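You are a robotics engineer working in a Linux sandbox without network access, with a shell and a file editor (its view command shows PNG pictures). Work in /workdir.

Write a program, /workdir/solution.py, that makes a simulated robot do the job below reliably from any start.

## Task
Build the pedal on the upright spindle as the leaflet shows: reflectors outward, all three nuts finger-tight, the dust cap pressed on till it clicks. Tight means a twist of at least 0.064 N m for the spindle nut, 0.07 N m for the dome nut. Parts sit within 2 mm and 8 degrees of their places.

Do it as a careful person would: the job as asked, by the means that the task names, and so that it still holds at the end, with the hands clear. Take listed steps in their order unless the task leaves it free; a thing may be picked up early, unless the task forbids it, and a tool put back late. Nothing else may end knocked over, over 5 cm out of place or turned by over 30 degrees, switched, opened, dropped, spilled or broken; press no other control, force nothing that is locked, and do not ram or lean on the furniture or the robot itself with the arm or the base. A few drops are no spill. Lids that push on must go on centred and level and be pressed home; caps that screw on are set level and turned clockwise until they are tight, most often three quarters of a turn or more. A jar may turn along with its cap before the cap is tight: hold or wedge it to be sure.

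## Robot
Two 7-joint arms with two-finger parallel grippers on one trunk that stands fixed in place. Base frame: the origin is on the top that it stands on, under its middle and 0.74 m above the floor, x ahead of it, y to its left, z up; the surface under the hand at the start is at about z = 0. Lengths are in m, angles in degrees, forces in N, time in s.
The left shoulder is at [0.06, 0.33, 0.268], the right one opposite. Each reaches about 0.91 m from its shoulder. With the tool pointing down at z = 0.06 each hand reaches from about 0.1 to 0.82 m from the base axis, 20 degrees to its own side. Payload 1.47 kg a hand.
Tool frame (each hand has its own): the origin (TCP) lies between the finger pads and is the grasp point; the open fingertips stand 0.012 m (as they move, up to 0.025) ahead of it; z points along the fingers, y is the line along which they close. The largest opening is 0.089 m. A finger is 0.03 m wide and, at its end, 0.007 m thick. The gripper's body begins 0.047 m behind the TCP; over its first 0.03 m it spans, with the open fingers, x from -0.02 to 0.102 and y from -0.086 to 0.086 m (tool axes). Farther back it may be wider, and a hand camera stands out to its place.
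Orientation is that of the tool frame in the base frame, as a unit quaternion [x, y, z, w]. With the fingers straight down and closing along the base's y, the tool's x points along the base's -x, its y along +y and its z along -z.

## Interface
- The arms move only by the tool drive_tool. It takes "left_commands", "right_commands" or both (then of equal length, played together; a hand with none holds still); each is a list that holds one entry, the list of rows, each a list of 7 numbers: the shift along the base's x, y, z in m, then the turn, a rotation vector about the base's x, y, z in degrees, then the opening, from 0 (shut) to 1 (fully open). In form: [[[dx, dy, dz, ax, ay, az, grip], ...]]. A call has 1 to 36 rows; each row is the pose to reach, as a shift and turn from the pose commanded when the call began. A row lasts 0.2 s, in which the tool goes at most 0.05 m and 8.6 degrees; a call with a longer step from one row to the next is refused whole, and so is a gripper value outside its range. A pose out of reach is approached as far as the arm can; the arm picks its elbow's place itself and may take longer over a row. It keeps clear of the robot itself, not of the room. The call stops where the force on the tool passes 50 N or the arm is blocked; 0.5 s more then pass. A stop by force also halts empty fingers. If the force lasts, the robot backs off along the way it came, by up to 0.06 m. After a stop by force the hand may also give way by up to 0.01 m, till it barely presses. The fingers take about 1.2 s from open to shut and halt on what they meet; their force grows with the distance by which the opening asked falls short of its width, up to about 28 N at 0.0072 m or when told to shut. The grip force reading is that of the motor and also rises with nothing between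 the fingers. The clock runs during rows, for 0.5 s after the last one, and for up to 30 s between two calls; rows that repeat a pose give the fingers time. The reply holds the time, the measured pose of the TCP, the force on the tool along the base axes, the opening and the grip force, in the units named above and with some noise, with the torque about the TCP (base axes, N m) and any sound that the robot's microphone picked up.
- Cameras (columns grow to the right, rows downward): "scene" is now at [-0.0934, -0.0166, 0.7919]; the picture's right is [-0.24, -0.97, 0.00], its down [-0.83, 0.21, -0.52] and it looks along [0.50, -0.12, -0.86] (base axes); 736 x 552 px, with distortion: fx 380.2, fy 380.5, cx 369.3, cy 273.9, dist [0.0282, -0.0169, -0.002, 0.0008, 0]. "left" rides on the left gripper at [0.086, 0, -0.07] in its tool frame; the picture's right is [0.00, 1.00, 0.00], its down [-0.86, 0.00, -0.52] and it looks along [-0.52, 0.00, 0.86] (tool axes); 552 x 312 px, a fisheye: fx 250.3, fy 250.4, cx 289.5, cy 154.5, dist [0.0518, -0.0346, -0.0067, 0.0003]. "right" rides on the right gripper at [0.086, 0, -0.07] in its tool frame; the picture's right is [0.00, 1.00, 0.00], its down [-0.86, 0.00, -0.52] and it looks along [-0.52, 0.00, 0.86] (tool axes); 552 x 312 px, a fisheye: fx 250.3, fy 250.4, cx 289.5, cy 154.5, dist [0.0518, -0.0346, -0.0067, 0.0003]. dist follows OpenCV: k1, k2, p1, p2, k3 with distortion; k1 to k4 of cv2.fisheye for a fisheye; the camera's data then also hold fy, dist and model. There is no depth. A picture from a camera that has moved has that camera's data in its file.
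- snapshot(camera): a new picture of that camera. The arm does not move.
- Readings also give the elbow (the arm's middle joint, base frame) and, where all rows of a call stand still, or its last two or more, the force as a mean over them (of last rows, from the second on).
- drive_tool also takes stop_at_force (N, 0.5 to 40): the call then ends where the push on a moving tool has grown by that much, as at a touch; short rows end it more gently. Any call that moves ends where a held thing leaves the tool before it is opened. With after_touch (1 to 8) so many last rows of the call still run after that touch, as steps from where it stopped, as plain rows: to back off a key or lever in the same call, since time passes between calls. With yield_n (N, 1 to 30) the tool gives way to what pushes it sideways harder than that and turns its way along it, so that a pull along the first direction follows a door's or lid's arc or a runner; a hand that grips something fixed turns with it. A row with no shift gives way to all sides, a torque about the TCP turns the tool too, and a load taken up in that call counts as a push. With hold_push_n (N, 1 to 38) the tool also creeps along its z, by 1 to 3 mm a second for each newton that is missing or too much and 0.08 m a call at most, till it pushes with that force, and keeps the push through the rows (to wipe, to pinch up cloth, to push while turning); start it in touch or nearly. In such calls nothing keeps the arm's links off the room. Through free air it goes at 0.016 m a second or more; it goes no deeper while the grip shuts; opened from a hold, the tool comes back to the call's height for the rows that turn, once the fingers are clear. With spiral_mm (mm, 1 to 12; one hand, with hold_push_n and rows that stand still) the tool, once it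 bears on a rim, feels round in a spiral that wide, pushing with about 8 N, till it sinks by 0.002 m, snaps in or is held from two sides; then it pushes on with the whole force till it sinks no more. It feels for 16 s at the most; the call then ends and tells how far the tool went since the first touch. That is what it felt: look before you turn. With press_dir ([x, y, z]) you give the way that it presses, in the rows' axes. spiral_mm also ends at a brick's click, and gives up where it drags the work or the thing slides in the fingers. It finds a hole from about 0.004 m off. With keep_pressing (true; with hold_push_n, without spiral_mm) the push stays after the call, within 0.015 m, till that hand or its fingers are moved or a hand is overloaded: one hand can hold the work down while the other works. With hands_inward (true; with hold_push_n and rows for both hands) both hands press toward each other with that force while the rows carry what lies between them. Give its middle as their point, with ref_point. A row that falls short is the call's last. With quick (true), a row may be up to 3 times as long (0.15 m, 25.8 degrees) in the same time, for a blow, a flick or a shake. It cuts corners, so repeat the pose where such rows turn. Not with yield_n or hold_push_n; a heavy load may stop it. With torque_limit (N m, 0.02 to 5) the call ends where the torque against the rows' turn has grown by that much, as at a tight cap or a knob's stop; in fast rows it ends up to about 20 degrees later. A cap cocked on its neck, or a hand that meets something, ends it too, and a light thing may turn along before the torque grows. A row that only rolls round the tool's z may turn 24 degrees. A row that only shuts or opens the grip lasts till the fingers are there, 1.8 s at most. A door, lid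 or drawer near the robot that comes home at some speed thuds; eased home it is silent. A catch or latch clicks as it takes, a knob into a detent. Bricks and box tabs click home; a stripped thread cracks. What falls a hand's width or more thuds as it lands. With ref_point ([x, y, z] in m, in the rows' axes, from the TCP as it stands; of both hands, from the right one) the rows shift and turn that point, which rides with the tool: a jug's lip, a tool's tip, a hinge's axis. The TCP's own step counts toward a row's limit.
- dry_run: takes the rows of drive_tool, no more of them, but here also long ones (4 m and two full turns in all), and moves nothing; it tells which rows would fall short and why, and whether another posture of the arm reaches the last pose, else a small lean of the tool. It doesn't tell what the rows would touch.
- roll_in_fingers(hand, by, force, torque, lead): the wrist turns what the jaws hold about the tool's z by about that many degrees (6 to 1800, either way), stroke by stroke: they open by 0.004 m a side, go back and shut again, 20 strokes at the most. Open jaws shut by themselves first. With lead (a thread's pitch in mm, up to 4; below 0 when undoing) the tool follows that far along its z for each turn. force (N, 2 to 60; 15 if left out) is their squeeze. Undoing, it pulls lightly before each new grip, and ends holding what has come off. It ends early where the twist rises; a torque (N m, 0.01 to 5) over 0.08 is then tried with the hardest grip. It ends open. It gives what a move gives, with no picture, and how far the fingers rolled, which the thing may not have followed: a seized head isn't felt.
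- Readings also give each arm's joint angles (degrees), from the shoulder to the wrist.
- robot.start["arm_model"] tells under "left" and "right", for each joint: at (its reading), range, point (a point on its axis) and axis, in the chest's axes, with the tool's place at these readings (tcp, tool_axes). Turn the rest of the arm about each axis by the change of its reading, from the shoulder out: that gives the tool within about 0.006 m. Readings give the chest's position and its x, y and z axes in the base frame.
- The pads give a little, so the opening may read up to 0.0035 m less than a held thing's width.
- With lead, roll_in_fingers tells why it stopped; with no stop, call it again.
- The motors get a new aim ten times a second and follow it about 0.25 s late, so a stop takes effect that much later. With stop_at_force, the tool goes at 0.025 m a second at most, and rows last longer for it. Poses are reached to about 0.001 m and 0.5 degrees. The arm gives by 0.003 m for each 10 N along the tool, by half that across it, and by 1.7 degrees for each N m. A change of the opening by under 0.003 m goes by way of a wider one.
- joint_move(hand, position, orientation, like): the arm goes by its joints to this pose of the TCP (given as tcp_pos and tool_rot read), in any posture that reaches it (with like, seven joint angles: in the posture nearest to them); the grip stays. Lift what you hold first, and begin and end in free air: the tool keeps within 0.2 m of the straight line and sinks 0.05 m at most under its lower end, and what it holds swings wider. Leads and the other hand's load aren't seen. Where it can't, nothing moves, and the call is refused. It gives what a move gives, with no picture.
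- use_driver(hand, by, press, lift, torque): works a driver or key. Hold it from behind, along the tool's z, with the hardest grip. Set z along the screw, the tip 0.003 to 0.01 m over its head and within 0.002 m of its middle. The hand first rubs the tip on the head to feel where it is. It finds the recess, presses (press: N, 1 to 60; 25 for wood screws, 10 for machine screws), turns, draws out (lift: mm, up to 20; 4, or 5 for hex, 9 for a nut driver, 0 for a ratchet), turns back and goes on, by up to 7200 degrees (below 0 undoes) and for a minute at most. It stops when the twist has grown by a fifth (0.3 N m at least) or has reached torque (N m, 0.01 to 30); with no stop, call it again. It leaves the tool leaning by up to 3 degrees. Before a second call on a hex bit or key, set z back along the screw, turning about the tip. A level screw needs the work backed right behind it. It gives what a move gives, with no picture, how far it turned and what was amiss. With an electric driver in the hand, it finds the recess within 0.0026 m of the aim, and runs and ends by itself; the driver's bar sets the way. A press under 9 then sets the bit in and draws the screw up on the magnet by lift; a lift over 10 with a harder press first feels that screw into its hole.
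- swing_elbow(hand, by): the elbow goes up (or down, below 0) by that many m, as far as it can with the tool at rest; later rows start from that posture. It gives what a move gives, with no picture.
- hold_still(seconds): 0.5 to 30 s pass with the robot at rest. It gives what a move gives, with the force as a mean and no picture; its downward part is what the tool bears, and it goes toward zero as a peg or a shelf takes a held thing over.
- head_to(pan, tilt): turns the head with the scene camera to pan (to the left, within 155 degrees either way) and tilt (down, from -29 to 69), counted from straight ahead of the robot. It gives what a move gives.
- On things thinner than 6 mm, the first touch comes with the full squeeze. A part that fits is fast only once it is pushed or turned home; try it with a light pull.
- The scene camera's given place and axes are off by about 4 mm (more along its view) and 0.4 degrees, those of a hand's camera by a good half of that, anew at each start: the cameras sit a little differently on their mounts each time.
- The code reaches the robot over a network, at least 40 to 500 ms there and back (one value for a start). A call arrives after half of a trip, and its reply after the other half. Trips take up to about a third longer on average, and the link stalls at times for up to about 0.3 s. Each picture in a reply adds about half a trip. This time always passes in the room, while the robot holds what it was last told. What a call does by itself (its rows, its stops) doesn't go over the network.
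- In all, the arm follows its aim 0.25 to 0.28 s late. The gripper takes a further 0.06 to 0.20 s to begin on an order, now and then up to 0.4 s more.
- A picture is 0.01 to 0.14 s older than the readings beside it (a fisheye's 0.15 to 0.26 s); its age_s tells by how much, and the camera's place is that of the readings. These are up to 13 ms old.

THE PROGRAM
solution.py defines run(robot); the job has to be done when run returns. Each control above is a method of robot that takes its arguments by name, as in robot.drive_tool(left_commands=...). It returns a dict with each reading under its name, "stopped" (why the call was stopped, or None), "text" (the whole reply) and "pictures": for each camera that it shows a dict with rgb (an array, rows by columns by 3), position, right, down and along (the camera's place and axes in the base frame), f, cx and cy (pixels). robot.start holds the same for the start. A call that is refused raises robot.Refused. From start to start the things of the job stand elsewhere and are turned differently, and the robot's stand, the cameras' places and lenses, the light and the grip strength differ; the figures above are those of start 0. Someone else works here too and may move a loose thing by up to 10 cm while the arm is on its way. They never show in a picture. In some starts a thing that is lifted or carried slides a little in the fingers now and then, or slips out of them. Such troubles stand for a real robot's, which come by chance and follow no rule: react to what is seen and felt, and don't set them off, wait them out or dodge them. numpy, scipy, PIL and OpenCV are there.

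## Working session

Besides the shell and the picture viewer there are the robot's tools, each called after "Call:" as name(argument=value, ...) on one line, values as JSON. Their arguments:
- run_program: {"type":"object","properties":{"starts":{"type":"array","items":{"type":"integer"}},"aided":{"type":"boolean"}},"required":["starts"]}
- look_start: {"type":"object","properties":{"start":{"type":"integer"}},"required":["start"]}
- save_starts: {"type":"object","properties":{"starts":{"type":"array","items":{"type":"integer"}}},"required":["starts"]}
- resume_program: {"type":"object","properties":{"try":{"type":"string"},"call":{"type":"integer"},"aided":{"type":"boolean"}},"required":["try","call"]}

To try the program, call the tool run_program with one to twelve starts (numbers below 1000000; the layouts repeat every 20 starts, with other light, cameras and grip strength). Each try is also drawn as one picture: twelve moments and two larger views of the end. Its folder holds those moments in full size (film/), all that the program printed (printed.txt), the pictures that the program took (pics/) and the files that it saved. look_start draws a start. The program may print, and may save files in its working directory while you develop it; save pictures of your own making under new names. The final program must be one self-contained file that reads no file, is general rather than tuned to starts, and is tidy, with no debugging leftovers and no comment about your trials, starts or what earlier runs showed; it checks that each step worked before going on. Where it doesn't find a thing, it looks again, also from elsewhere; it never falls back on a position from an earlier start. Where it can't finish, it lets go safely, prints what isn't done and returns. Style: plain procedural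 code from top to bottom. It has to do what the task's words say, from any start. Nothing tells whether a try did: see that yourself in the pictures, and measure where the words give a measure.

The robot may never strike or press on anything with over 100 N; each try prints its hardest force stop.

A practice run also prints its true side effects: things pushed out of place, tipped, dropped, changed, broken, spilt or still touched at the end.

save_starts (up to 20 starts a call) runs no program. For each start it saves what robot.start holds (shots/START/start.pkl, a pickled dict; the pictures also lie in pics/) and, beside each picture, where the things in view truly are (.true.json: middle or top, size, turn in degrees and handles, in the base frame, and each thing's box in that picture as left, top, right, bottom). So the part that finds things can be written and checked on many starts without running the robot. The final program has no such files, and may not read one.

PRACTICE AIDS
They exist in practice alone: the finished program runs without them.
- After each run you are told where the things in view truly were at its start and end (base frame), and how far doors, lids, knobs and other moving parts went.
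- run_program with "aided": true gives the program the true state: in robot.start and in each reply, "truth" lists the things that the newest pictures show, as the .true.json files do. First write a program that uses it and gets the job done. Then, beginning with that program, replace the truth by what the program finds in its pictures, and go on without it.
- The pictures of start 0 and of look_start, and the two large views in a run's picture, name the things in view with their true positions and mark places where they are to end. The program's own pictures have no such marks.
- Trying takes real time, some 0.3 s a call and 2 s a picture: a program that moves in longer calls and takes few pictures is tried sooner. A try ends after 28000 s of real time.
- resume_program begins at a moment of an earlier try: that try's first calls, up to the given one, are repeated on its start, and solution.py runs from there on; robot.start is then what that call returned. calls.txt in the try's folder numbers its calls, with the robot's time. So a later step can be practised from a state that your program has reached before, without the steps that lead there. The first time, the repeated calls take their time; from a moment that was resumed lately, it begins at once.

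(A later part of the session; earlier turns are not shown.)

```bash
cd /workdir; cat src/d_find.py
```

```text
# ---------------------------------------------------------------- the parts

# A tone is what sets a part off from the wood, as weights of lightness, warmth and greenness, and the
# lowest and highest that these three can be on the part.
BLACK = (-1.6, 0, 0), (-2.0, -0.3, -0.03), (-0.3, 0.05, 0.03)
GUNMETAL = (-1.6, 0, 0), (-1.0, -0.2, -0.03), (-0.3, 0.3, 0.03)
STEEL = (0, -6, 0), (-0.45, -0.3, -0.035), (0.5, 0.1, 0.02)
RED_SEAL = (0, 0, -12), (-0.5, -0.1, -0.13), (0.2, 0.3, -0.03)
BRASS = (0, 0, 9), (-0.4, 0.2, 0.04), (0.3, 0.7, 0.2)
AMBER = (0, 2.2, 0), (-0.7, 0.4, -0.03), (0.2, 1.6, 0.2)


def hold(height, depth, width, yaws, offsets=(0,), leans=(0,), ahead=0.0, tip=0.0, fuss=0.3):
    """Ways to grip a resting part: the point of it at height and ahead lies that deep between the pads and off
    their middle by an offset.

    tip is the change of lean that stands a fallen part up; fuss is the cost of each degree off the first lean.
    """
    return SimpleNamespace(height=height, depth=depth, width=width, yaws=yaws, offsets=offsets, leans=leans,
                           ahead=ahead, tip=tip, fuss=fuss)


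def any_hold(height, depth, width, yaws):
    return hold(height, depth, width, yaws, (0, -7, 7, -12, 12), (0, -15, 15, -30, 30), fuss=0.07)


def rest(pose, height, footprint, period, holds, spare_holds=(), holder=None):
    """One way for a part to rest: its pose on the ground, and the height and size of the section that is looked for.

    period is the turn after which it looks the same (0 if round). holds are for fitting it or standing it up,
    spare_holds only for moving it to a free place. holder is the height of its foot on its own holder.
    """
    spare_holds = [*spare_holds, any_hold(holds[0].height, holds[0].depth, holds[0].width, holds[0].yaws)]
    return SimpleNamespace(pose=pose, height=height, footprint=footprint, period=period, holds=holds,
                           spare_holds=spare_holds, holder=holder)


def lying(length, height, roll=0.0, slope=0.0):
    """On its side, with its top toward x."""
    return shift(z=height) @ turn(y=90 + slope) @ shift(z=-length / 2) @ turn(z=roll)


def on_edge(thickness, height, width, roll=0.0):
    """A ring or nut that stands on its rim."""
    return rest(lying(thickness, height / 2, roll), height / 2, (10, 10), 180,
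                [hold(height / 2, 4, width, ACROSS, (-11,), tip=42)])


def kind(name, shape, tone, usual_match, rests, count=1):
    return SimpleNamespace(name=name, shape=shape, tone=tone, usual_match=usual_match, rests=rests, count=count)


UPRIGHT = np.eye(4)
ALL_ROUND, ON_FLATS, ACROSS, ALONG = range(0, 360, 15), range(0, 360, 60), (0, 180), (90, 270)
SLIGHT_LEANS = (0, -12, 12)
KINDS = {entry.name: entry for entry in [
    kind("end plate", END_PLATE, STEEL, 0.8, [
        rest(UPRIGHT, 2.5, (86, 29), 180, [hold(2.5, 4.7, 29, ACROSS)], holder=18)]),
    kind("barrel", BARREL, STEEL, 0.55, [
        rest(UPRIGHT, 10.5, (86, 29), 180, [hold(68, 17, 21, ACROSS)]),
        rest(lying(83.5, 12.7, 90, 3.1), 19, (83, 21), 360,
             [hold(12, 7, 63, (0,), (-8,), (50, 45, 55), ahead=12, tip=-93.1),
              hold(12, 7, 63, (180,), (8,), (-38,), ahead=-12, tip=93.1)])]),
    kind("tread", TREAD, BLACK, 0.55, [
        rest(UPRIGHT, 45, (24, 24), 360, [hold(52, 11, 24, ACROSS)], [any_hold(52, 11, 24, ALONG)]),
        rest(lying(62, 12), 14, (62, 24), 180, [hold(15, 10, 24, ACROSS, (-3,), (50, 45, 55), ahead=18, tip=-90)],
             [any_hold(15, 10, 62, ALONG)])], count=2),
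    kind("dust cap", DUST_CAP, BLACK, 0.75, [
        rest(UPRIGHT, 10, (22, 22), 0, [hold(13, 6.5, 25, ALL_ROUND)]),
        rest(lying(19.5, 12.5), 12, (21, 21), 360, [hold(12.5, 6, 25, (0,), (-6,), (48,), tip=-75),
                                                    hold(12.5, 6, 25, (180,), (-6,), (-20,), tip=72)]),
        rest(shift(z=19.5) @ turn(x=180), 10, (22, 22), 0, [hold(11, 6, 25, ALL_ROUND, (-6,), (-15,), tip=65)])]),
    kind("reflector", REFLECTOR, AMBER, 0.42, [
        rest(UPRIGHT, 40, (6, 16), 180, [hold(54, 7, 3, ALONG)], holder=10),
        rest(lying(61, 1.5), 3, (61, 16), 180, [hold(3, 1.5, 16, ACROSS, (-13.5,), (45,), ahead=24)],
             [any_hold(3, 3, 16, ACROSS)])], count=2),
    kind("small bearing", SMALL_BEARING, RED_SEAL, 0.45, [
        rest(UPRIGHT, 5, (14, 14), 0, [hold(5, 3.1, 16, ALL_ROUND, leans=SLIGHT_LEANS)], holder=22),
        on_edge(5, 16, 16)]),
    kind("large bearing", LARGE_BEARING, RED_SEAL, 0.37, [
        rest(UPRIGHT, 6, (19, 19), 0, [hold(6, 5.5, 22, ALL_ROUND, leans=SLIGHT_LEANS)], holder=22),
        on_edge(6, 22, 22)]),
    kind("washer", WASHER, BRASS, 0.52, [
        rest(UPRIGHT, 2, (13, 13), 0, [hold(1.8, 3.3, 15, ALL_ROUND, leans=SLIGHT_LEANS)], holder=22)]),
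    kind("spindle nut", SPINDLE_NUT, GUNMETAL, 0.53, [
        rest(UPRIGHT, 5, (13, 13), 60, [hold(6, 5, 13, ON_FLATS)], holder=22),
        on_edge(6.5, 13, 15, 30)]),
    kind("dome nut", DOME_NUT, STEEL, 0.32, [
        rest(UPRIGHT, 8, (10, 10), 60, [hold(6, 3.5, 12, ON_FLATS)]),
        rest(lying(13, 5.5, 30), 7, (10, 10), 360, [hold(6, 3.5, 12.7, (0,), (-12,), (55,), tip=-63),
                                                    hold(6, 4, 12.7, (180,), (-12,), tip=58)],
             [any_hold(6, 3.5, 12.7, ACROSS)])], count=2)]}

# parts are those found on the table; built are those on the spindle, whose seats are in the frame of the pedal.
room = SimpleNamespace(stand=None, pedal=None, leaflets=[], holders=[], parts=[], built=[], boards=None, clutter=None)


# ---------------------------------------------------------------- finding things

MAP_STEP = 2.0
MAP_LEVELS = np.array([3, 9, 19, 26, 50])


def leaflet_solids():
    return [planes for pose in room.leaflets for planes in solids_at(LEAFLET, pose)]


def colour_map(views, low, high, z, step=MAP_STEP):
    """The colour that the views agree on at each spot of a level plane, and the number of views that see the spot.

    The tints are the middle ones; the lightness is one of the lightest, so that tall dark things don't smear.
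    """
    spots = np.float32(plane(low, high, step, z))
    coarse = spots[::4, ::4]
    colours, seen = [], []
    for view in views:
        pixels = project(view, spots)
        blocked = hidden_by(leaflet_solids(), coarse.reshape(-1, 3), eye(view)).reshape(coarse.shape[:2])
        blocked = np.kron(blocked, np.ones((4, 4), bool))[:spots.shape[0], :spots.shape[1]]
        seen.append((sample(view.open_sight, pixels) > 0.99) & ~blocked)
        colours.append(np.where(seen[-1][..., None], sample(view.colour, pixels), np.inf))
    count = np.sum(seen, 0)
    ranks = np.round((count[..., None] - 1).clip(0) * [0.85, 0.5, 0.5]).astype(int)
    agreed = np.take_along_axis(np.sort(colours, 0), ranks[None], 0)[0]
    return np.where(count[..., None] > 0, agreed, 0).astype(np.float32), count


def is_wood(colour):
    return (colour[..., 0] > -0.6) & (colour[..., 1] > -0.05) & (colour[..., 1] < 0.45) & (np.abs(colour[..., 2]) < 0.04)


def is_blue(colour):
    return colour[..., 1] < -0.35


def mean_over(image, mask):
    return cv2.filter2D(image, -1, np.float32(mask / mask.sum()))


def turned_axes(reach, step, angle):
    """Coordinates along and across a direction, on a square of cells."""
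    x, y = np.mgrid[-int(reach / step):int(reach / step) + 1, -int(reach / step):int(reach / step) + 1] * step
    cosine, sine, _ = heading(angle)
    return x * cosine + y * sine, y * cosine - x * sine


def peaks(responses, spacing, least, most):
    """The best responses of a stack that lie apart: the value, cell and layer of each."""
    best, found = np.max(responses, 0), []
    while len(found) < most and best.max() > least:
        cell = np.array(np.unravel_index(best.argmax(), best.shape))
        found.append((best.max(), cell, np.argmax([layer[tuple(cell)] for layer in responses])))
        best[tuple(map(slice, (cell - spacing).clip(0), cell + spacing + 1))] = 0
    return found


def likely_spots(colour, usable, tone, footprint, most):
    """Places and turns at which a rectangle has the tone and stands out on all sides from the wood or the stand."""
    length, width = footprint
    weights, lowest, highest = map(np.float32, tone)
    colour = np.where(is_blue(colour)[..., None], np.float32(0), colour)
    strength = np.maximum(colour @ weights, 0.3 * colour @ weights)
    in_tone = np.exp(-np.maximum(lowest - colour, colour - highest).clip(0) @ np.float32([5, 12, 60]))
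    ground = np.float32(is_wood(colour))
    turns = np.arange(0, 180, 10) if length != width else [0]
    responses = []
    for angle in turns:
        along, across = turned_axes(np.hypot(length, width) / 2 + 9, MAP_STEP, angle)
        beyond_end, beyond_side = np.abs(along) - length / 2, np.abs(across) - width / 2
        outside = np.maximum(beyond_end, beyond_side)
        band = (outside > 2) & (outside < 8)
        sides = [band & (beyond_end >= beyond_side) & (along * sign > 0) for sign in (-1, 1)]
        sides += [band & (beyond_end < beyond_side) & (across * sign > 0) for sign in (-1, 1)]
        around = [mean_over(strength, side) for side in sides]
        contrast = mean_over(strength, outside < 0) - (np.max(around, 0) + np.mean(around, 0)) / 2
        responses.append(np.tanh(2 * contrast) * mean_over(in_tone, outside < 0) * (0.15 + mean_over(ground, band)) * usable)
    return [(score, cell * MAP_STEP, turns[layer])
            for score, cell, layer in peaks(responses, max(4, int(0.7 * width / MAP_STEP)), 0.08, most)]


def nearest_views(views, point, count):
    """The nearest views that have the point in open sight."""
    point = np.array([point], float)
    showing = [view for view in views if sample(view.open_sight, project(view, point))[0] > 0.99
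               and not hidden_by(leaflet_solids(), point, eye(view))[0]]
    return sorted(showing, key=lambda view: np.linalg.norm(eye(view) - point))[:count]


def level_moves(reach, step):
    return plane((-reach, -reach), (reach + 0.1, reach + 0.1), step, 0).reshape(-1, 3)


def best_match(views, shape, poses, moves, blockers=()):
    scores = [edge_match(views, shape, pose, moves, blockers) for pose in poses]
    which, move = np.unravel_index(np.argmax(scores), np.shape(scores))
    return scores[which][move], shift(*moves[move]) @ poses[which]


def find_stand(views, low, high):
    """The blue plate with a spindle on it, or None."""
    colour, count = colour_map(views, low, high, STAND_TOP)
    blue = np.float32(is_blue(colour) & (count > 1))
    turns = np.arange(-90, 90, 5)
    responses = []
    for angle in turns:
        along, across = turned_axes(70, MAP_STEP, angle)
        outside = np.maximum(np.abs(along) - 35, np.abs(across) - 45)
        responses.append(mean_over(blue, outside < 0) - mean_over(blue, (outside > 0) & (outside < 8)))
    found = []
    for _, cell, layer in peaks(responses, 25, 0.3, 3):
        spot = shift(*(low + cell * MAP_STEP))
        found.append(best_match(nearest_views(views, spot[:3, 3], 8), STAND,
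                                [spot @ turn(z=turns[layer] + more) for more in (-8, -4, 0, 4, 8)], level_moves(12, 1.5)))
    score, pose = max(found, key=lambda entry: entry[0], default=(0, None))
    return pose if score > 0.13 else None


def move_camera(views, error):
    camera.offset = camera.offset + error
    for view in views:
        view.pose = shift(*-error) @ view.pose


def calibrate(views, stand):
    """Fits the errors of the camera's given place along with the stand, whose heights are known; returns its pose."""
    terms = np.vstack([np.c_[np.eye(3)[:, :2], view.tool[:3, :3]] for view in views])
    steady = np.linalg.lstsq(terms, np.concatenate([(view.pose - view.tool)[:3, 3] for view in views]), None)[0]
    move_camera(views, np.array([*steady[:2], 0]))
    for shape, reaches in ((STAND, (6, 4, 3, 2)), (STAND_DETAIL, (2, 1.5, 1.2))):
        mount, before = camera.mount, stand

        def placed(x, y, z, yaw, *error):
            camera.mount = mount @ shift(*error[:3]) @ turn(*error[3:])
            return shift(x, y, z) @ before @ turn(z=yaw)

        stand = fit(views, shape, placed, [9, 9, 1, 5, 4, 4, 4, 0.5, 0.5, 0.5], reaches)
    move_camera(views, UP * stand[2, 3])
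    for view in views:
        develop(view)
    return shift(z=-stand[2, 3]) @ stand


def find_leaflets(views, low, high):
    """The leaning cards, by the long straight edge where their paper meets the table."""
    step = 4.0
    colour, count = colour_map(views, low, high, 0, step)
    paper = np.float32(np.where(count > 0, (colour[..., 1] < -0.05) & (colour[..., 0] > -0.4), 0.4))
    turns = np.arange(-30, 31, 2)
    responses = []
    for angle in turns:
        behind, along = turned_axes(240, step, angle)
        within, beside = np.abs(along) < 210, (np.abs(along) > 210) & (np.abs(along) < 234)
        responses.append(mean_over(paper, within & (behind > 0) & (behind < 16))
                         - mean_over(paper, within & (behind < 0) & (behind > -16))
                         - 0.3 * mean_over(paper, beside & (behind > 0) & (behind < 16)))
    poses = []
    for _, cell, layer in peaks(responses, np.array([40, 75]), 0.35, 5):
        rough = shift(*(low + cell * step)) @ turn(z=turns[layer])
        _, rough = best_match(views, LEAFLET, [rough], plane((-4, -60), (5, 61), 2, 0).reshape(-1, 3) @ rough[:3, :3].T)
        poses.append(fit(views, LEAFLET, lambda x, y, yaw: rough @ shift(x, y) @ turn(z=yaw), [20, 20, 5], (6, 4, 2)))
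    return [pose for pose in poses if edge_match(views, LEAFLET, pose)[0] > 0.4]


def refit(views, shape, pose, blockers=(), reaches=(2.5, 1.5, 1.2), rise=0.01, lean=0.01):
    """The pose slid and turned on its ground to fit the pictures best; rise and lean tell how far it may do these."""
    middle = apply(pose, shape.corners.mean(0))
    return fit(views, shape, lambda x, y, z, *spin: shift(x, y, z) @ about(middle, turn(*spin)) @ pose,
               [5, 5, rise, lean, lean, 15], reaches, blockers)


def height_of(sort):
    return sort.shape.corners[:, 2].max()


def middle_of(part):
    return apply(part.pose, (part.kind.shape.corners.min(0) + part.kind.shape.corners.max(0)) / 2)


def grounds_at(spot, way):
    """The heights on which a part may rest there."""
    on_stand = np.all(np.abs(apply(inverse(room.stand), [*spot, 0])[:2]) < (42, 52))
    return ([STAND_TOP, 0.0] if on_stand else [0.0, BOARD_TOP]) + ([way.holder] if way.holder else [])


def examine(views, sort, way, spot, angle, reach=5):
    """The part of that sort, resting that way, that fits best near the spot; a long one lies near the angle."""
    views = nearest_views(views, [*spot, (way.holder or 0) + way.height], 7)
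    turns = np.arange(0, np.clip(way.period, 1, 180), 15)
    if way.footprint[0] > 50:
        turns = np.add.outer(np.arange(0, way.period, 180), angle + np.array([-8, 0, 8])).ravel()
    rough = [best_match(views, sort.shape, [shift(*spot, ground) @ turn(z=yaw) @ way.pose for yaw in turns],
                        level_moves(reach, reach / 4)) for ground in grounds_at(spot, way)]
    least = max(0.2 * sort.usual_match, 0.6 * max(match for match, _ in rough))
    poses = [refit(views, sort.shape, pose) for match, pose in rough if match > least] or [rough[0][1]]
    match, pose = best_match(views, sort.shape, poses, np.zeros((1, 3)))
    if way.period == 360 and match > least:
        flips = [pose @ inverse(way.pose) @ turn(z=yaw) @ way.pose for yaw in (0, 90, 180, 270)]
        pose = refit(views, sort.shape, best_match(views, sort.shape, flips, level_moves(1.2, 0.6))[1], reaches=(1.5, 1.2))
    return SimpleNamespace(kind=sort, rest=way, pose=pose, match=edge_match(views, sort.shape, pose)[0] / sort.usual_match)


def proposals(views, sort, way, low, high, maps):
    """Where parts may rest that way within an area, the likeliest first; maps keeps the area's colour maps."""
    spots = []
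    grounds = (0, STAND_TOP, BOARD_TOP, way.holder or 0)
    for level in {MAP_LEVELS[np.abs(MAP_LEVELS - ground - way.height).argmin()] for ground in grounds}:
        if level not in maps:
            maps[level] = colour_map(views, low, high, level)
        colour, count = maps[level]
        spots += [(tone, low + spot, angle)
                  for tone, spot, angle in likely_spots(colour, count > 1, sort.tone, way.footprint, 12)]
    return sorted(spots, key=lambda entry: -entry[0])[:8 + 8 * sort.count]


def is_taken(point, parts):
    """Whether the point lies on one of the parts, on the stand's fittings or on what is built."""
    things = [(part.kind.shape, part.pose) for part in parts] + [(STAND_DETAIL, room.stand)] + built_things()
    return distance_to([planes for thing in things for planes in solids_at(*thing)], np.array([point]))[0] < 3.5


def built_things():
    return [(part.kind.shape, room.pedal @ part.seat) for part in room.built]


def count_missing(sort):
    return max(0, sort.count - sum(part.kind is sort for part in room.parts + room.built))


def find_parts(views, low, high, sorts):
    """Adds the missing parts of these sorts that the views show within an area to the room's list."""
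    maps = {}
    for sort in sorts:
        missing = count_missing(sort)
        found, sure = [], []
        for way in sort.rests:
            for tone, spot, angle in proposals(views, sort, way, low, high, maps) if len(sure) < missing else ():
                if len(sure) >= missing and tone < 0.9 * min(part.tone for part in sure):
                    break
                if not is_taken([*spot, (way.holder or 0) + way.height], room.parts + sure):
                    found.append(examine(views, sort, way, spot, angle))
                    found[-1].tone = tone
                    sure += found[-1:] if found[-1].match > 0.8 else []
        for part in sorted(found, key=lambda part: -part.match * part.tone):
            if missing and part.match > 0.5 and not is_taken(middle_of(part), room.parts):
                room.parts.append(part)
                missing -= 1
```

```bash
cd /workdir; cat src/e_room.py src/f_hand.py
```

```text
# ---------------------------------------------------------------- what is in the way

MAP_LOW, MAP_HIGH = np.array([-100, -900]), np.array([800, 500])
MAP_SIZE = ((MAP_HIGH - MAP_LOW) / MAP_STEP).astype(int)
MARGINS = (0, 2, 4, 6, 10, 14)


def cells(points):
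    """The height maps' cells under the points, as an index."""
    return tuple(np.round((points[..., :2] - MAP_LOW) / MAP_STEP).astype(int).clip(0, MAP_SIZE - 1).T)


def widened(heights, margin):
    size = 2 * int(margin / MAP_STEP) + 1
    return cv2.dilate(heights, cv2.getStructuringElement(cv2.MORPH_ELLIPSE, (size, size)))


def known_things(without=None):
    return ([(STAND, room.stand)] + [(LEAFLET, pose) for pose in room.leaflets] + built_things()
            + [(shape, pose) for shape, pose, owner in room.holders if owner is not without]
            + [(part.kind.shape, part.pose) for part in room.parts if part is not without])


def heights_of(things):
    """A map of how high the things stand over each cell."""
    heights = np.zeros(MAP_SIZE, np.float32)
    for shape, pose in things:
        rows, columns = cells(apply(pose, shape.corners))
        low, high = np.array([rows.min(), columns.min()]).clip(1) - 1, np.minimum([rows.max() + 2, columns.max() + 2], MAP_SIZE)
        spots = plane(MAP_LOW + low * MAP_STEP, MAP_LOW + high * MAP_STEP, MAP_STEP, 0)
        window = heights[low[0]:high[0], low[1]:high[1]]
        for planes in solids_at(shape, pose):
            slope = np.where(np.abs(planes[:, 2]) < 1e-6, 1e-6, planes[:, 2])
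            crossing = -(spots @ planes[:, :3].T + planes[:, 3] - np.hypot(planes[:, 0], planes[:, 1])) / slope
            top, bottom = crossing[..., slope > 0].min(-1), crossing[..., slope < 0].max(-1)
            np.maximum(window, np.where(top >= bottom, top, 0), out=window)
    return heights


def map_boards(views):
    """The boards are of a warmer wood than the table."""
    colour, _ = colour_map(views, MAP_LOW, MAP_HIGH, BOARD_TOP - 1)
    warm = cv2.morphologyEx(np.uint8(colour[..., 1] > 0.12), cv2.MORPH_OPEN, np.ones((7, 7), np.uint8))
    return np.float32(ndimage.binary_fill_holes(warm)) * np.float32(BOARD_TOP)


def map_clutter(views):
    """How high unknown things may stand: up to where no view sees the wood through them."""
    evidence = []
    for view in views:
        known = np.zeros(view.open_sight.shape, np.uint8)
        for shape, pose in known_things():
            pixels = project(view, apply(pose, shape.edges[:, 0]))
            if sample(view.open_sight, pixels).any():
                cv2.fillConvexPoly(known, cv2.convexHull(np.round(pixels).astype(np.int32)), 1)
        telling = view.open_sight * (1 - cv2.dilate(known, np.ones((5, 5), np.uint8)))
        evidence.append(np.stack([telling, telling * ~is_wood(view.colour)], -1))
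    spots = np.float32(plane(MAP_LOW, MAP_HIGH, 2 * MAP_STEP, 0))
    heights = np.zeros(spots.shape[:2], np.float32)
    maybe = np.ones(heights.shape, bool)
    for z in range(4, 200, 8):
        points = spots[maybe] + np.float32(UP * z)
        telling, against = sum(sample(image, project(view, points)) for view, image in zip(views, evidence)).T
        heights[maybe] = np.where((telling > 1.5) & (against > 0.85 * telling), z + 6, heights[maybe])
        if z > 25:
            maybe = widened(heights, 8) > z - 30
    return np.kron(heights, np.ones((2, 2), np.float32))


def load_points(opening):
    """Points all over the hand and what it holds, in the tool frame."""
    points = hand_points(round(opening))
    if arm.held:
        points = np.vstack([points, apply(arm.held.in_hand, arm.held.kind.shape.edges[:, 0])])
    return points


def obstacles(without=None):
    """Height maps of the known and of the unknown things, widened by each of the margins."""
    known = np.maximum(room.boards, heights_of(known_things(without)))
    return [[widened(heights, margin) for margin in MARGINS] for heights in (known, room.clutter)]


def clearances(maps, points):
    """By how many of the margins the points clear the known and the unknown things; 0 where they meet them."""
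    under = cells(points)
    return [sum(bool(np.all(points[:, 2] > heights[under] + 0.4)) for heights in stack) for stack in maps]


def lift_needed(maps, pose, opening):
    points = apply(pose, load_points(opening))
    under = cells(points)
    return max(0.0, np.max(np.maximum(maps[0][-1][under], maps[1][-1][under]) + (20 if arm.held else 12) - points[:, 2]))


def hover(maps, pose, opening):
    """The pose, raised till the hand is well clear of everything."""
    return shift(z=lift_needed(maps, pose, opening)) @ pose


def route(maps, goal, other_way=False):
    """Up, across at a height that clears everything, and down to the goal."""
    height = max(arm.aim[2, 3], goal[2, 3])
    start, end = (shift(z=height - pose[2, 3]) @ pose for pose in (arm.aim, goal))
    across = [start] + way_across(start, end, other_way)
    lift = shift(z=max(lift_needed(maps, pose, grip_gap()) for pose in across))
    return between(arm.aim, lift @ start) + [lift @ pose for pose in across[1:]] + between(lift @ end, goal)


def grip_gap():
    return gap() if arm.held else arm.opening


def proven_route(maps, goal):
    """A route to the goal that the arm can follow, or None."""
    for other_way in (False, True) if abs(wrist_roll_at(goal)) > 125 else (False,):
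        poses = route(maps, goal, other_way)
        some = poses[::-int(np.ceil(len(poses) / MAX_ROWS))][::-1]
        reply = ask("dry_run", right_commands=[rows_for(arm.aim, some, [arm.opening] * len(some))])
        if "right hand would fall short" not in reply:
            return poses
    return None


def travel(goal):
    maps = obstacles()
    doubtful = abs(wrist_roll_at(goal)) > 125
    stop = drive(doubtful and proven_route(maps, goal) or route(maps, goal))
    if stop == FELL_SHORT:
        stop = drive(proven_route(maps, goal) or route(maps, goal))
    if stop:
        raise Trouble(stop)


def is_alike(pose, other):
    return np.linalg.norm(pose[:3, 3] - other[:3, 3]) < 16 and np.linalg.norm(turn_between(pose, other)) < 10


def limit_cost(pose):
    return max(0.0, abs(wrist_roll_at(pose)) - 150) / 6


def wrist_cost(pose):
    """Grows with the wrist's way to the pose, and steeply near the ends of its range."""
    return abs(wrist_roll_at(pose) - arm.reading["right_joint angles"][6]) / 180 + limit_cost(pose)


# ---------------------------------------------------------------- looking round

SURVEY = [(400, -150, -15), (400, 50, 0), (220, 50, 0), (230, -130, 0), (240, -150, 180), (240, 50, 180), (420, 50, 180),
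          (420, -150, 180), (420, -350, 180), (280, -340, 180), (250, -550, 180), (420, -550, 180), (400, -350, 30),
          (400, -550, 10), (230, -550, 0)]
SECOND_SURVEY = [(330, -450, 90), (480, -250, 90), (330, -250, -90), (480, -50, -90), (330, -50, 90), (180, -50, -90),
                 (330, 130, -90), (480, 130, 0), (180, -480, 90), (480, -450, -90)]
SURVEY_HEIGHT = 300.0
SEARCH_LOW, SEARCH_HIGH = np.array([-30, -700]), np.array([600, 220])


def views_from_above(places):
    """Views from a height that clears everything on the table."""
    views = []
    for x, y, yaw in places:
        rise(max(0.0, SURVEY_HEIGHT - arm.aim[2, 3]))
        drive(way_across(arm.aim, hand_pose([x, y, SURVEY_HEIGHT], yaw)))
        views.append(look())
    return views


def views_round_stand():
    """Near views from all sides, with the hand leaning to and fro."""
    views = []
    first = bearing(room.stand[:3, 3] - arm.base) + 30
    for k in range(6):
        yaw = first + 60 * k
        point = room.stand[:3, 3] + UP * (175, 210)[k % 2] + heading(yaw + 90) * (30, -30, 0)[k % 3]
        lean = (-12, 18)[k % 2]
        travel(hover(obstacles(), hand_pose(point + heading(yaw) * 1.5 * lean, yaw, lean), arm.opening))
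        views.append(look())
    return views


def survey():
    """Finds the stand, calibrates the camera on it, and maps the parts and all else on the table."""
    room.boards = room.clutter = np.zeros(MAP_SIZE, np.float32)
    views = views_from_above(SURVEY)
    learn_table_colour(views)
    room.stand = find_stand(views, SEARCH_LOW, SEARCH_HIGH)
    if room.stand is None:
        views += views_from_above(SECOND_SURVEY)
        room.stand = find_stand(views, SEARCH_LOW, SEARCH_HIGH)
    if room.stand is None:
        raise Missing("the stand with the spindle was not found")
    room.leaflets = find_leaflets(views, np.array([100, -1100]), np.array([800, 700]))
    views += views_round_stand()
    room.pedal = room.stand = calibrate(views, room.stand)
    find_parts(views, SEARCH_LOW, SEARCH_HIGH, KINDS.values())
    for part in room.parts:
        if part.rest.holder and abs(part.pose[2, 3] - part.rest.holder) < 1:
            shape = REFLECTOR_HOLDER if part.kind.shape is REFLECTOR else PEG
            room.holders.append((shape, shift(z=-part.pose[2, 3]) @ part.pose, part))
    room.boards, room.clutter = map_boards(views), map_clutter(views)


def views_of(point, count, height):
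    """Views of a point from several sides, with the hand at least that height over it."""
    maps = obstacles()
    hiding = [planes for shape, pose in known_things() if distance_to(solids_at(shape, pose), np.array([point]))[0] > 4
              for planes in solids_at(shape, pose)]
    options = []
    for yaw, (back, lean) in product(range(0, 360, 20), ((0, 0), (35, 0), (-30, 15))):
        pose = hover(maps, hand_pose(point + UP * height - heading(yaw) * back, yaw, lean), grip_gap())
        hidden = hidden_by(hiding, np.array([point]), apply(pose, [86, 0, -70]))[0]
        options.append(((pose[2, 3] - point[2]) / 50 + 4 * hidden + abs(back) / 70, pose))
    views = []
    for _ in range(count + 14):
        if len(views) == count or not options:
            break
        pose = options.pop(int(np.argmin([cost + wrist_cost(pose) for cost, pose in options])))[1]
        if proven_route(maps, pose):
            travel(pose)
            views.append(look())
        near = 55 if views and is_alike(views[-1].tool, pose) else 5
        options = [(cost + (abs(wrap(hand_yaw(other) - hand_yaw(pose))) < near) * (5 if near > 5 else 0.5), other)
                   for cost, other in options]
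    if not views:
        raise Trouble("the hand finds no place to look from")
    return views


def search(sort, around):
    """Looks for a missing part near a place, then over the whole table; returns it."""
    before = list(room.parts)
    for places in (None, SURVEY, SECOND_SURVEY):
        if places:
            find_parts(views_from_above(places), SEARCH_LOW, SEARCH_HIGH, [sort])
        elif around is not None:
            views = views_of(np.array([*around[:2], 10.0]), 5, 190)
            find_parts(views, around[:2] - 150, around[:2] + 150, [sort])
        for part in room.parts:
            if not any(part is old for old in before):
                return part
    raise Missing(f"a {sort.name} was not found")


def take_stock():
    """Finds the loose parts anew, after one has fallen among them."""
    set_opening(FULL_OPENING)
    views = views_from_above(SURVEY)
    room.parts = [part for part in room.parts
                  if edge_match(nearest_views(views, middle_of(part), 7), part.kind.shape, part.pose)[0]
                  > 0.6 * part.kind.usual_match]
    find_parts(views, SEARCH_LOW, SEARCH_HIGH, KINDS.values())
    room.clutter = map_clutter(views)


def is_on_table(sort):
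    """Whether all parts of that sort that aren't built lie on the table."""
    if count_missing(sort):
        take_stock()
    return not count_missing(sort)


# ---------------------------------------------------------------- picking up and putting down

FINGER_ROOM = 9.0


def grips_for(part, holds):
    """The grips that the holds allow, raised where the fingertips would meet the ground."""
    ground = part.pose @ inverse(part.rest.pose)
    floor = min(ground[2, 3], BOARD_TOP)
    for way in holds:
        tip = tip_length(way.width)
        for yaw, lean, offset in product(way.yaws, way.leans, way.offsets):
            pose = ground @ turn(z=yaw) @ hand_pose([way.ahead, 0, way.height], 0, lean) @ shift(-offset, 0, way.depth - tip)
            short = max(0.0, floor + 0.8 - apply(pose, [(-16, 0, tip), (16, 0, tip)])[:, 2].min())
            if short < way.depth - 0.7:
                yield SimpleNamespace(pose=shift(z=short) @ pose, width=way.width, tip=way.tip, on_ground=short > 0,
                                      point=np.array([offset, 0, tip - way.depth]),
                                      cost=abs(lean - way.leans[0]) * way.fuss + abs(offset - way.offsets[0]) / 30)


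def safest(maps, options, opening, least):
    """Of the options, each with a pose and a cost, the best one that is clear of things and within reach."""
    ranked = []
    for option in options:
        known, unknown = clearances(maps, apply(option.pose, load_points(opening(option))))
        if known >= least and unknown >= least - 1:
            ranked.append((option.cost + wrist_cost(option.pose) - known - 0.7 * unknown, len(ranked), option))
    refused = []
    for _, _, option in sorted(ranked):
        if len(refused) < 12 and not any(is_alike(option.pose, pose) for pose in refused):
            if proven_route(obstacles(), option.pose):
                return option
            refused.append(option.pose)
    return None


def best_grip(part, holds, least, failed, place=None):
    """The safest grip that hasn't failed; given a place, only one with which the part can be brought there."""
    options = [grip for grip in grips_for(part, holds) if not any(is_alike(grip.pose, pose) for pose in failed)]
    if place is not None and part.rest is part.kind.rests[0]:
        for grip in options:
            grip.end = place @ inverse(part.pose) @ grip.pose
            grip.cost += limit_cost(grip.end)
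        options = [grip for grip in options if proven_route(obstacles(), grip.end)]
    return safest(obstacles(without=part), options, lambda grip: grip.width + FINGER_ROOM, least)


def forget(part):
    room.parts = [other for other in room.parts if other is not part]


def look_closely(part):
    """Measures how the part rests from near views; returns the views, or None if it isn't there any more."""
    middle = middle_of(part)
    top = apply(part.pose, part.kind.shape.corners)[:, 2].max()
    views = views_of(np.array([*middle[:2], top - 1]), 3, 60)
    angle = bearing((part.pose @ inverse(part.rest.pose))[:3, 0])
    best = max((examine(views, part.kind, way, middle[:2], angle, 4) for way in part.kind.rests),
               key=lambda seen: seen.match * (1.1 if seen.rest is part.kind.rests[0] else 1))
    if best.match < 0.55:
        return None
    part.rest, part.pose, part.match = best.rest, best.pose, best.match
    room.clutter = np.where(widened(heights_of([(part.kind.shape, part.pose)]), 6) > 0, np.float32(0), room.clutter)
    return views


def pick(part, grip, views):
    """Takes the part and lifts it clear."""
    set_opening(grip.width + FINGER_ROOM)
    travel(hover(obstacles(), grip.pose, arm.opening))
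    view = look()
    seen = refit(views + [view], part.kind.shape, part.pose, reaches=(2.5, 1.5, 1.2),
                 lean=2 if part.kind.shape is REFLECTOR else 0.01)
    if edge_match([view], part.kind.shape, seen)[0] < 0.25 * part.kind.usual_match:
        raise Trouble(f"the {part.kind.name} is not where it was")
    goal, part.pose = (seen @ inverse(part.pose) if part.rest.period else shift(*(seen - part.pose)[:3, 3])) @ grip.pose, seen
    go(shift(z=arm.aim[2, 3] - goal[2, 3]) @ goal)
    if feel_down(arm.aim[2, 3] - goal[2, 3] - 2.5, 5, 5):
        rise(40)
        raise Trouble(f"a finger met something beside the {part.kind.name}")
    settle(shift(z=1.5 * grip.on_ground) @ goal, grip.point, 0.6)
    on_ground = grip.on_ground and feel_down(5, 2, 0.5)
    if on_ground and np.ptp(apply(seen, part.kind.shape.corners)[:, 2]) < 4:
        empty = drive([arm.aim] * 9, [arm.opening] * 5 + [0] * 4, hold_push_n=3, press_dir=[0, 0, -1])
    else:
        empty = drive([shift(z=0.5 * on_ground) @ arm.aim] * 2, [arm.opening, 0])
    if empty or not -4 < gap() - grip.width < 2.5:
        set_opening(grip.width + FINGER_ROOM)
        rise(40)
        raise Trouble(f"the fingers missed the {part.kind.name}")
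    drift = inverse(measured()) @ goal
    along, _, down = apply(drift, grip.point) - grip.point
    pitch = turn_between(np.eye(4), drift)[1]
    part.in_hand = shift(along, 0, down) @ about(grip.point, turn(y=pitch)) @ inverse(goal) @ part.pose
    part.grip, part.gap, arm.held = grip, gap(), part
    forget(part)
    rise(12, 4)
    go(hover(obstacles(), arm.aim, gap()))
    see_held(look())


def see_held(view):
    """Measures how the held part sits in the fingers; a large change is put down to a slide along them."""
    part = arm.held
    shape, point = part.kind.shape, part.grip.point

    def fitted(held, spreads):
        pose = fit([view], shape, lambda x, y, z, *spin: view.tool @ shift(x, y, z) @ about(point, turn(*spin)) @ held,
                   spreads, (2.5, 1.5, 1.2))
        return edge_match([view], shape, pose)[0], pose

    match, pose = fitted(part.in_hand, [0.15, 0.15, 0.15, 0.2, 0.3, 0.5])
    pitches = np.arange(-15, 16, 1.5) if height_of(part.kind) > 30 else [0]
    tilted = [view.tool @ about(point, turn(y=pitch)) @ part.in_hand for pitch in pitches]
    rough = best_match([view], shape, tilted, -np.outer(np.arange(-2, min(22, height_of(part.kind) + 1), 0.5), UP))[1]
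    slid_match, slid = fitted(inverse(view.tool) @ rough, [0.5, 0.3, 1, 0.3, 1, 0.5])
    if slid_match > 1.2 * match + 0.05:
        match, pose = slid_match, slid
    if match > 0.15:
        part.in_hand = inverse(view.tool) @ pose
    return match


def let_go():
    arm.held = None
    set_opening(gap() + FINGER_ROOM)


def free_spots(maps):
    """Spots of bare table with much room round them, well within reach and away from the spindle."""
    room_round = ndimage.distance_transform_edt(np.maximum(maps[0][0], maps[1][0]) < 1) * MAP_STEP
    spots = plane(MAP_LOW, MAP_HIGH, MAP_STEP, 0)
    reach = np.linalg.norm(spots - arm.base, axis=-1)
    fair = ((reach > 190) & (reach < 520) & (spots[..., 0] > 130) & (spots[..., 0] < 480) & (spots[..., 1] > -560)
            & (spots[..., 1] < 90) & (np.linalg.norm(spots - room.stand[:3, 3], axis=-1) > 100))
    return [(size, spots[tuple(cell)]) for size, cell, _ in peaks([np.minimum(room_round, 90) * fair], 20, 12, 6)]


def put_down(tip=0.0):
    """Sets the held part on a free spot, with the hand's lean changed by tip; returns the spot."""
    maps = obstacles()
    lean = hand_lean(arm.held.grip.pose) + tip
    middle = apply(arm.held.in_hand, arm.held.kind.shape.corners.mean(0))
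    options = []
    for (size, spot), yaw in product(free_spots(maps), range(0, 360, 30)):
        pose = hand_pose([0, 0, 0], yaw, lean)
        lowest = apply(pose, load_points(gap()))[:, 2].min()
        pose[:3, 3] = *(spot - apply(pose, middle))[:2], 4 - lowest
        options.append(SimpleNamespace(pose=pose, spot=spot, cost=-size / 20))
    place = safest(maps, options, lambda option: gap() + FINGER_ROOM, 1)
    if place is None:
        raise Trouble("there is no free spot on the table")
    travel(hover(maps, place.pose, gap()))
    see_held(look())
    lowest = apply(arm.aim, load_points(gap()))[:, 2].min()
    if not feel_down(lowest - 4, 4, 3):
        feel_down(10, 2.5, 0.6)
    part, arm.held.pose = arm.held, measured() @ arm.held.in_hand
    let_go()
    room.parts.append(part)
    go(hover(obstacles(), arm.aim, arm.opening), 15)
    forget(part)
    return place.spot


def choose_grip(part, wanted, failed, offset, place):
    """A grip, and whether it is one for fitting the part; the others stand it up or move it to a free spot."""
    holds = [way for way in part.rest.holds if wanted or way.tip]
    if part.rest is part.kind.rests[0]:
        holds = [SimpleNamespace(**{**vars(way), "offsets": (offset,)}) for way in holds]
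    for least in (2, 1):
        grip = best_grip(part, holds, least, failed, place)
        if grip:
            return grip, not grip.tip
        grip = best_grip(part, part.rest.spare_holds, least, failed)
        if grip:
            return grip, False
    raise Trouble(f"the hand can't get at the {part.kind.name}")


def handle(sort, wanted, part=None, offset=0, place=None):
    """Brings a part of that sort into the hand, ready for fitting, if it is wanted, or else onto a free spot."""
    around, failed = None, []
    for _ in range(9):
        if part is None:
            part = next((other for other in room.parts if other.kind is sort), None) or search(sort, around)
        views, around = look_closely(part), middle_of(part)
        if views:
            grip, ready = choose_grip(part, wanted, failed, offset, place)
            try:
                pick(part, grip, views)
            except Dropped:
                raise
            except Trouble as why:
                print(f"Trying again: {why}.")
                failed += [grip.pose] if "met something" in str(why) else []
                arm.held = None
                continue
            if ready:
                return part
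            around = put_down(grip.tip)
        forget(part)
        part = search(sort, around)
        if views and not wanted:
            return part
    raise Trouble(f"the {sort.name} could not be picked up")


def fetch(sort, offset=0, place=None):
    return handle(sort, True, None, offset, place)


def free_hand():
    """After a trouble: lifts the hand clear, and sets down what it holds."""
    try:
        if arm.held is None:
            let_go()
        go(hover(obstacles(), arm.aim, gap()), 5, stop_at_force=15)
        if arm.held:
            sort = arm.held.kind
            search(sort, put_down())
    except Trouble:
        let_go()
        ease_off(max(5.0, lift_needed(obstacles(), arm.aim, arm.opening)))


def clear_round_spindle():
    """Moves away the parts that the pedal or the hand at work on it would meet."""
    for part in list(room.parts):
        corners = apply(part.pose, part.kind.shape.corners) - room.stand[:3, 3]
        near = np.hypot(corners[:, 0], corners[:, 1]).min() < (62 if corners[:, 2].max() > 30 else 52)
        if near and not any(owner is part for _, _, owner in room.holders):
            handle(part.kind, False, part)
```

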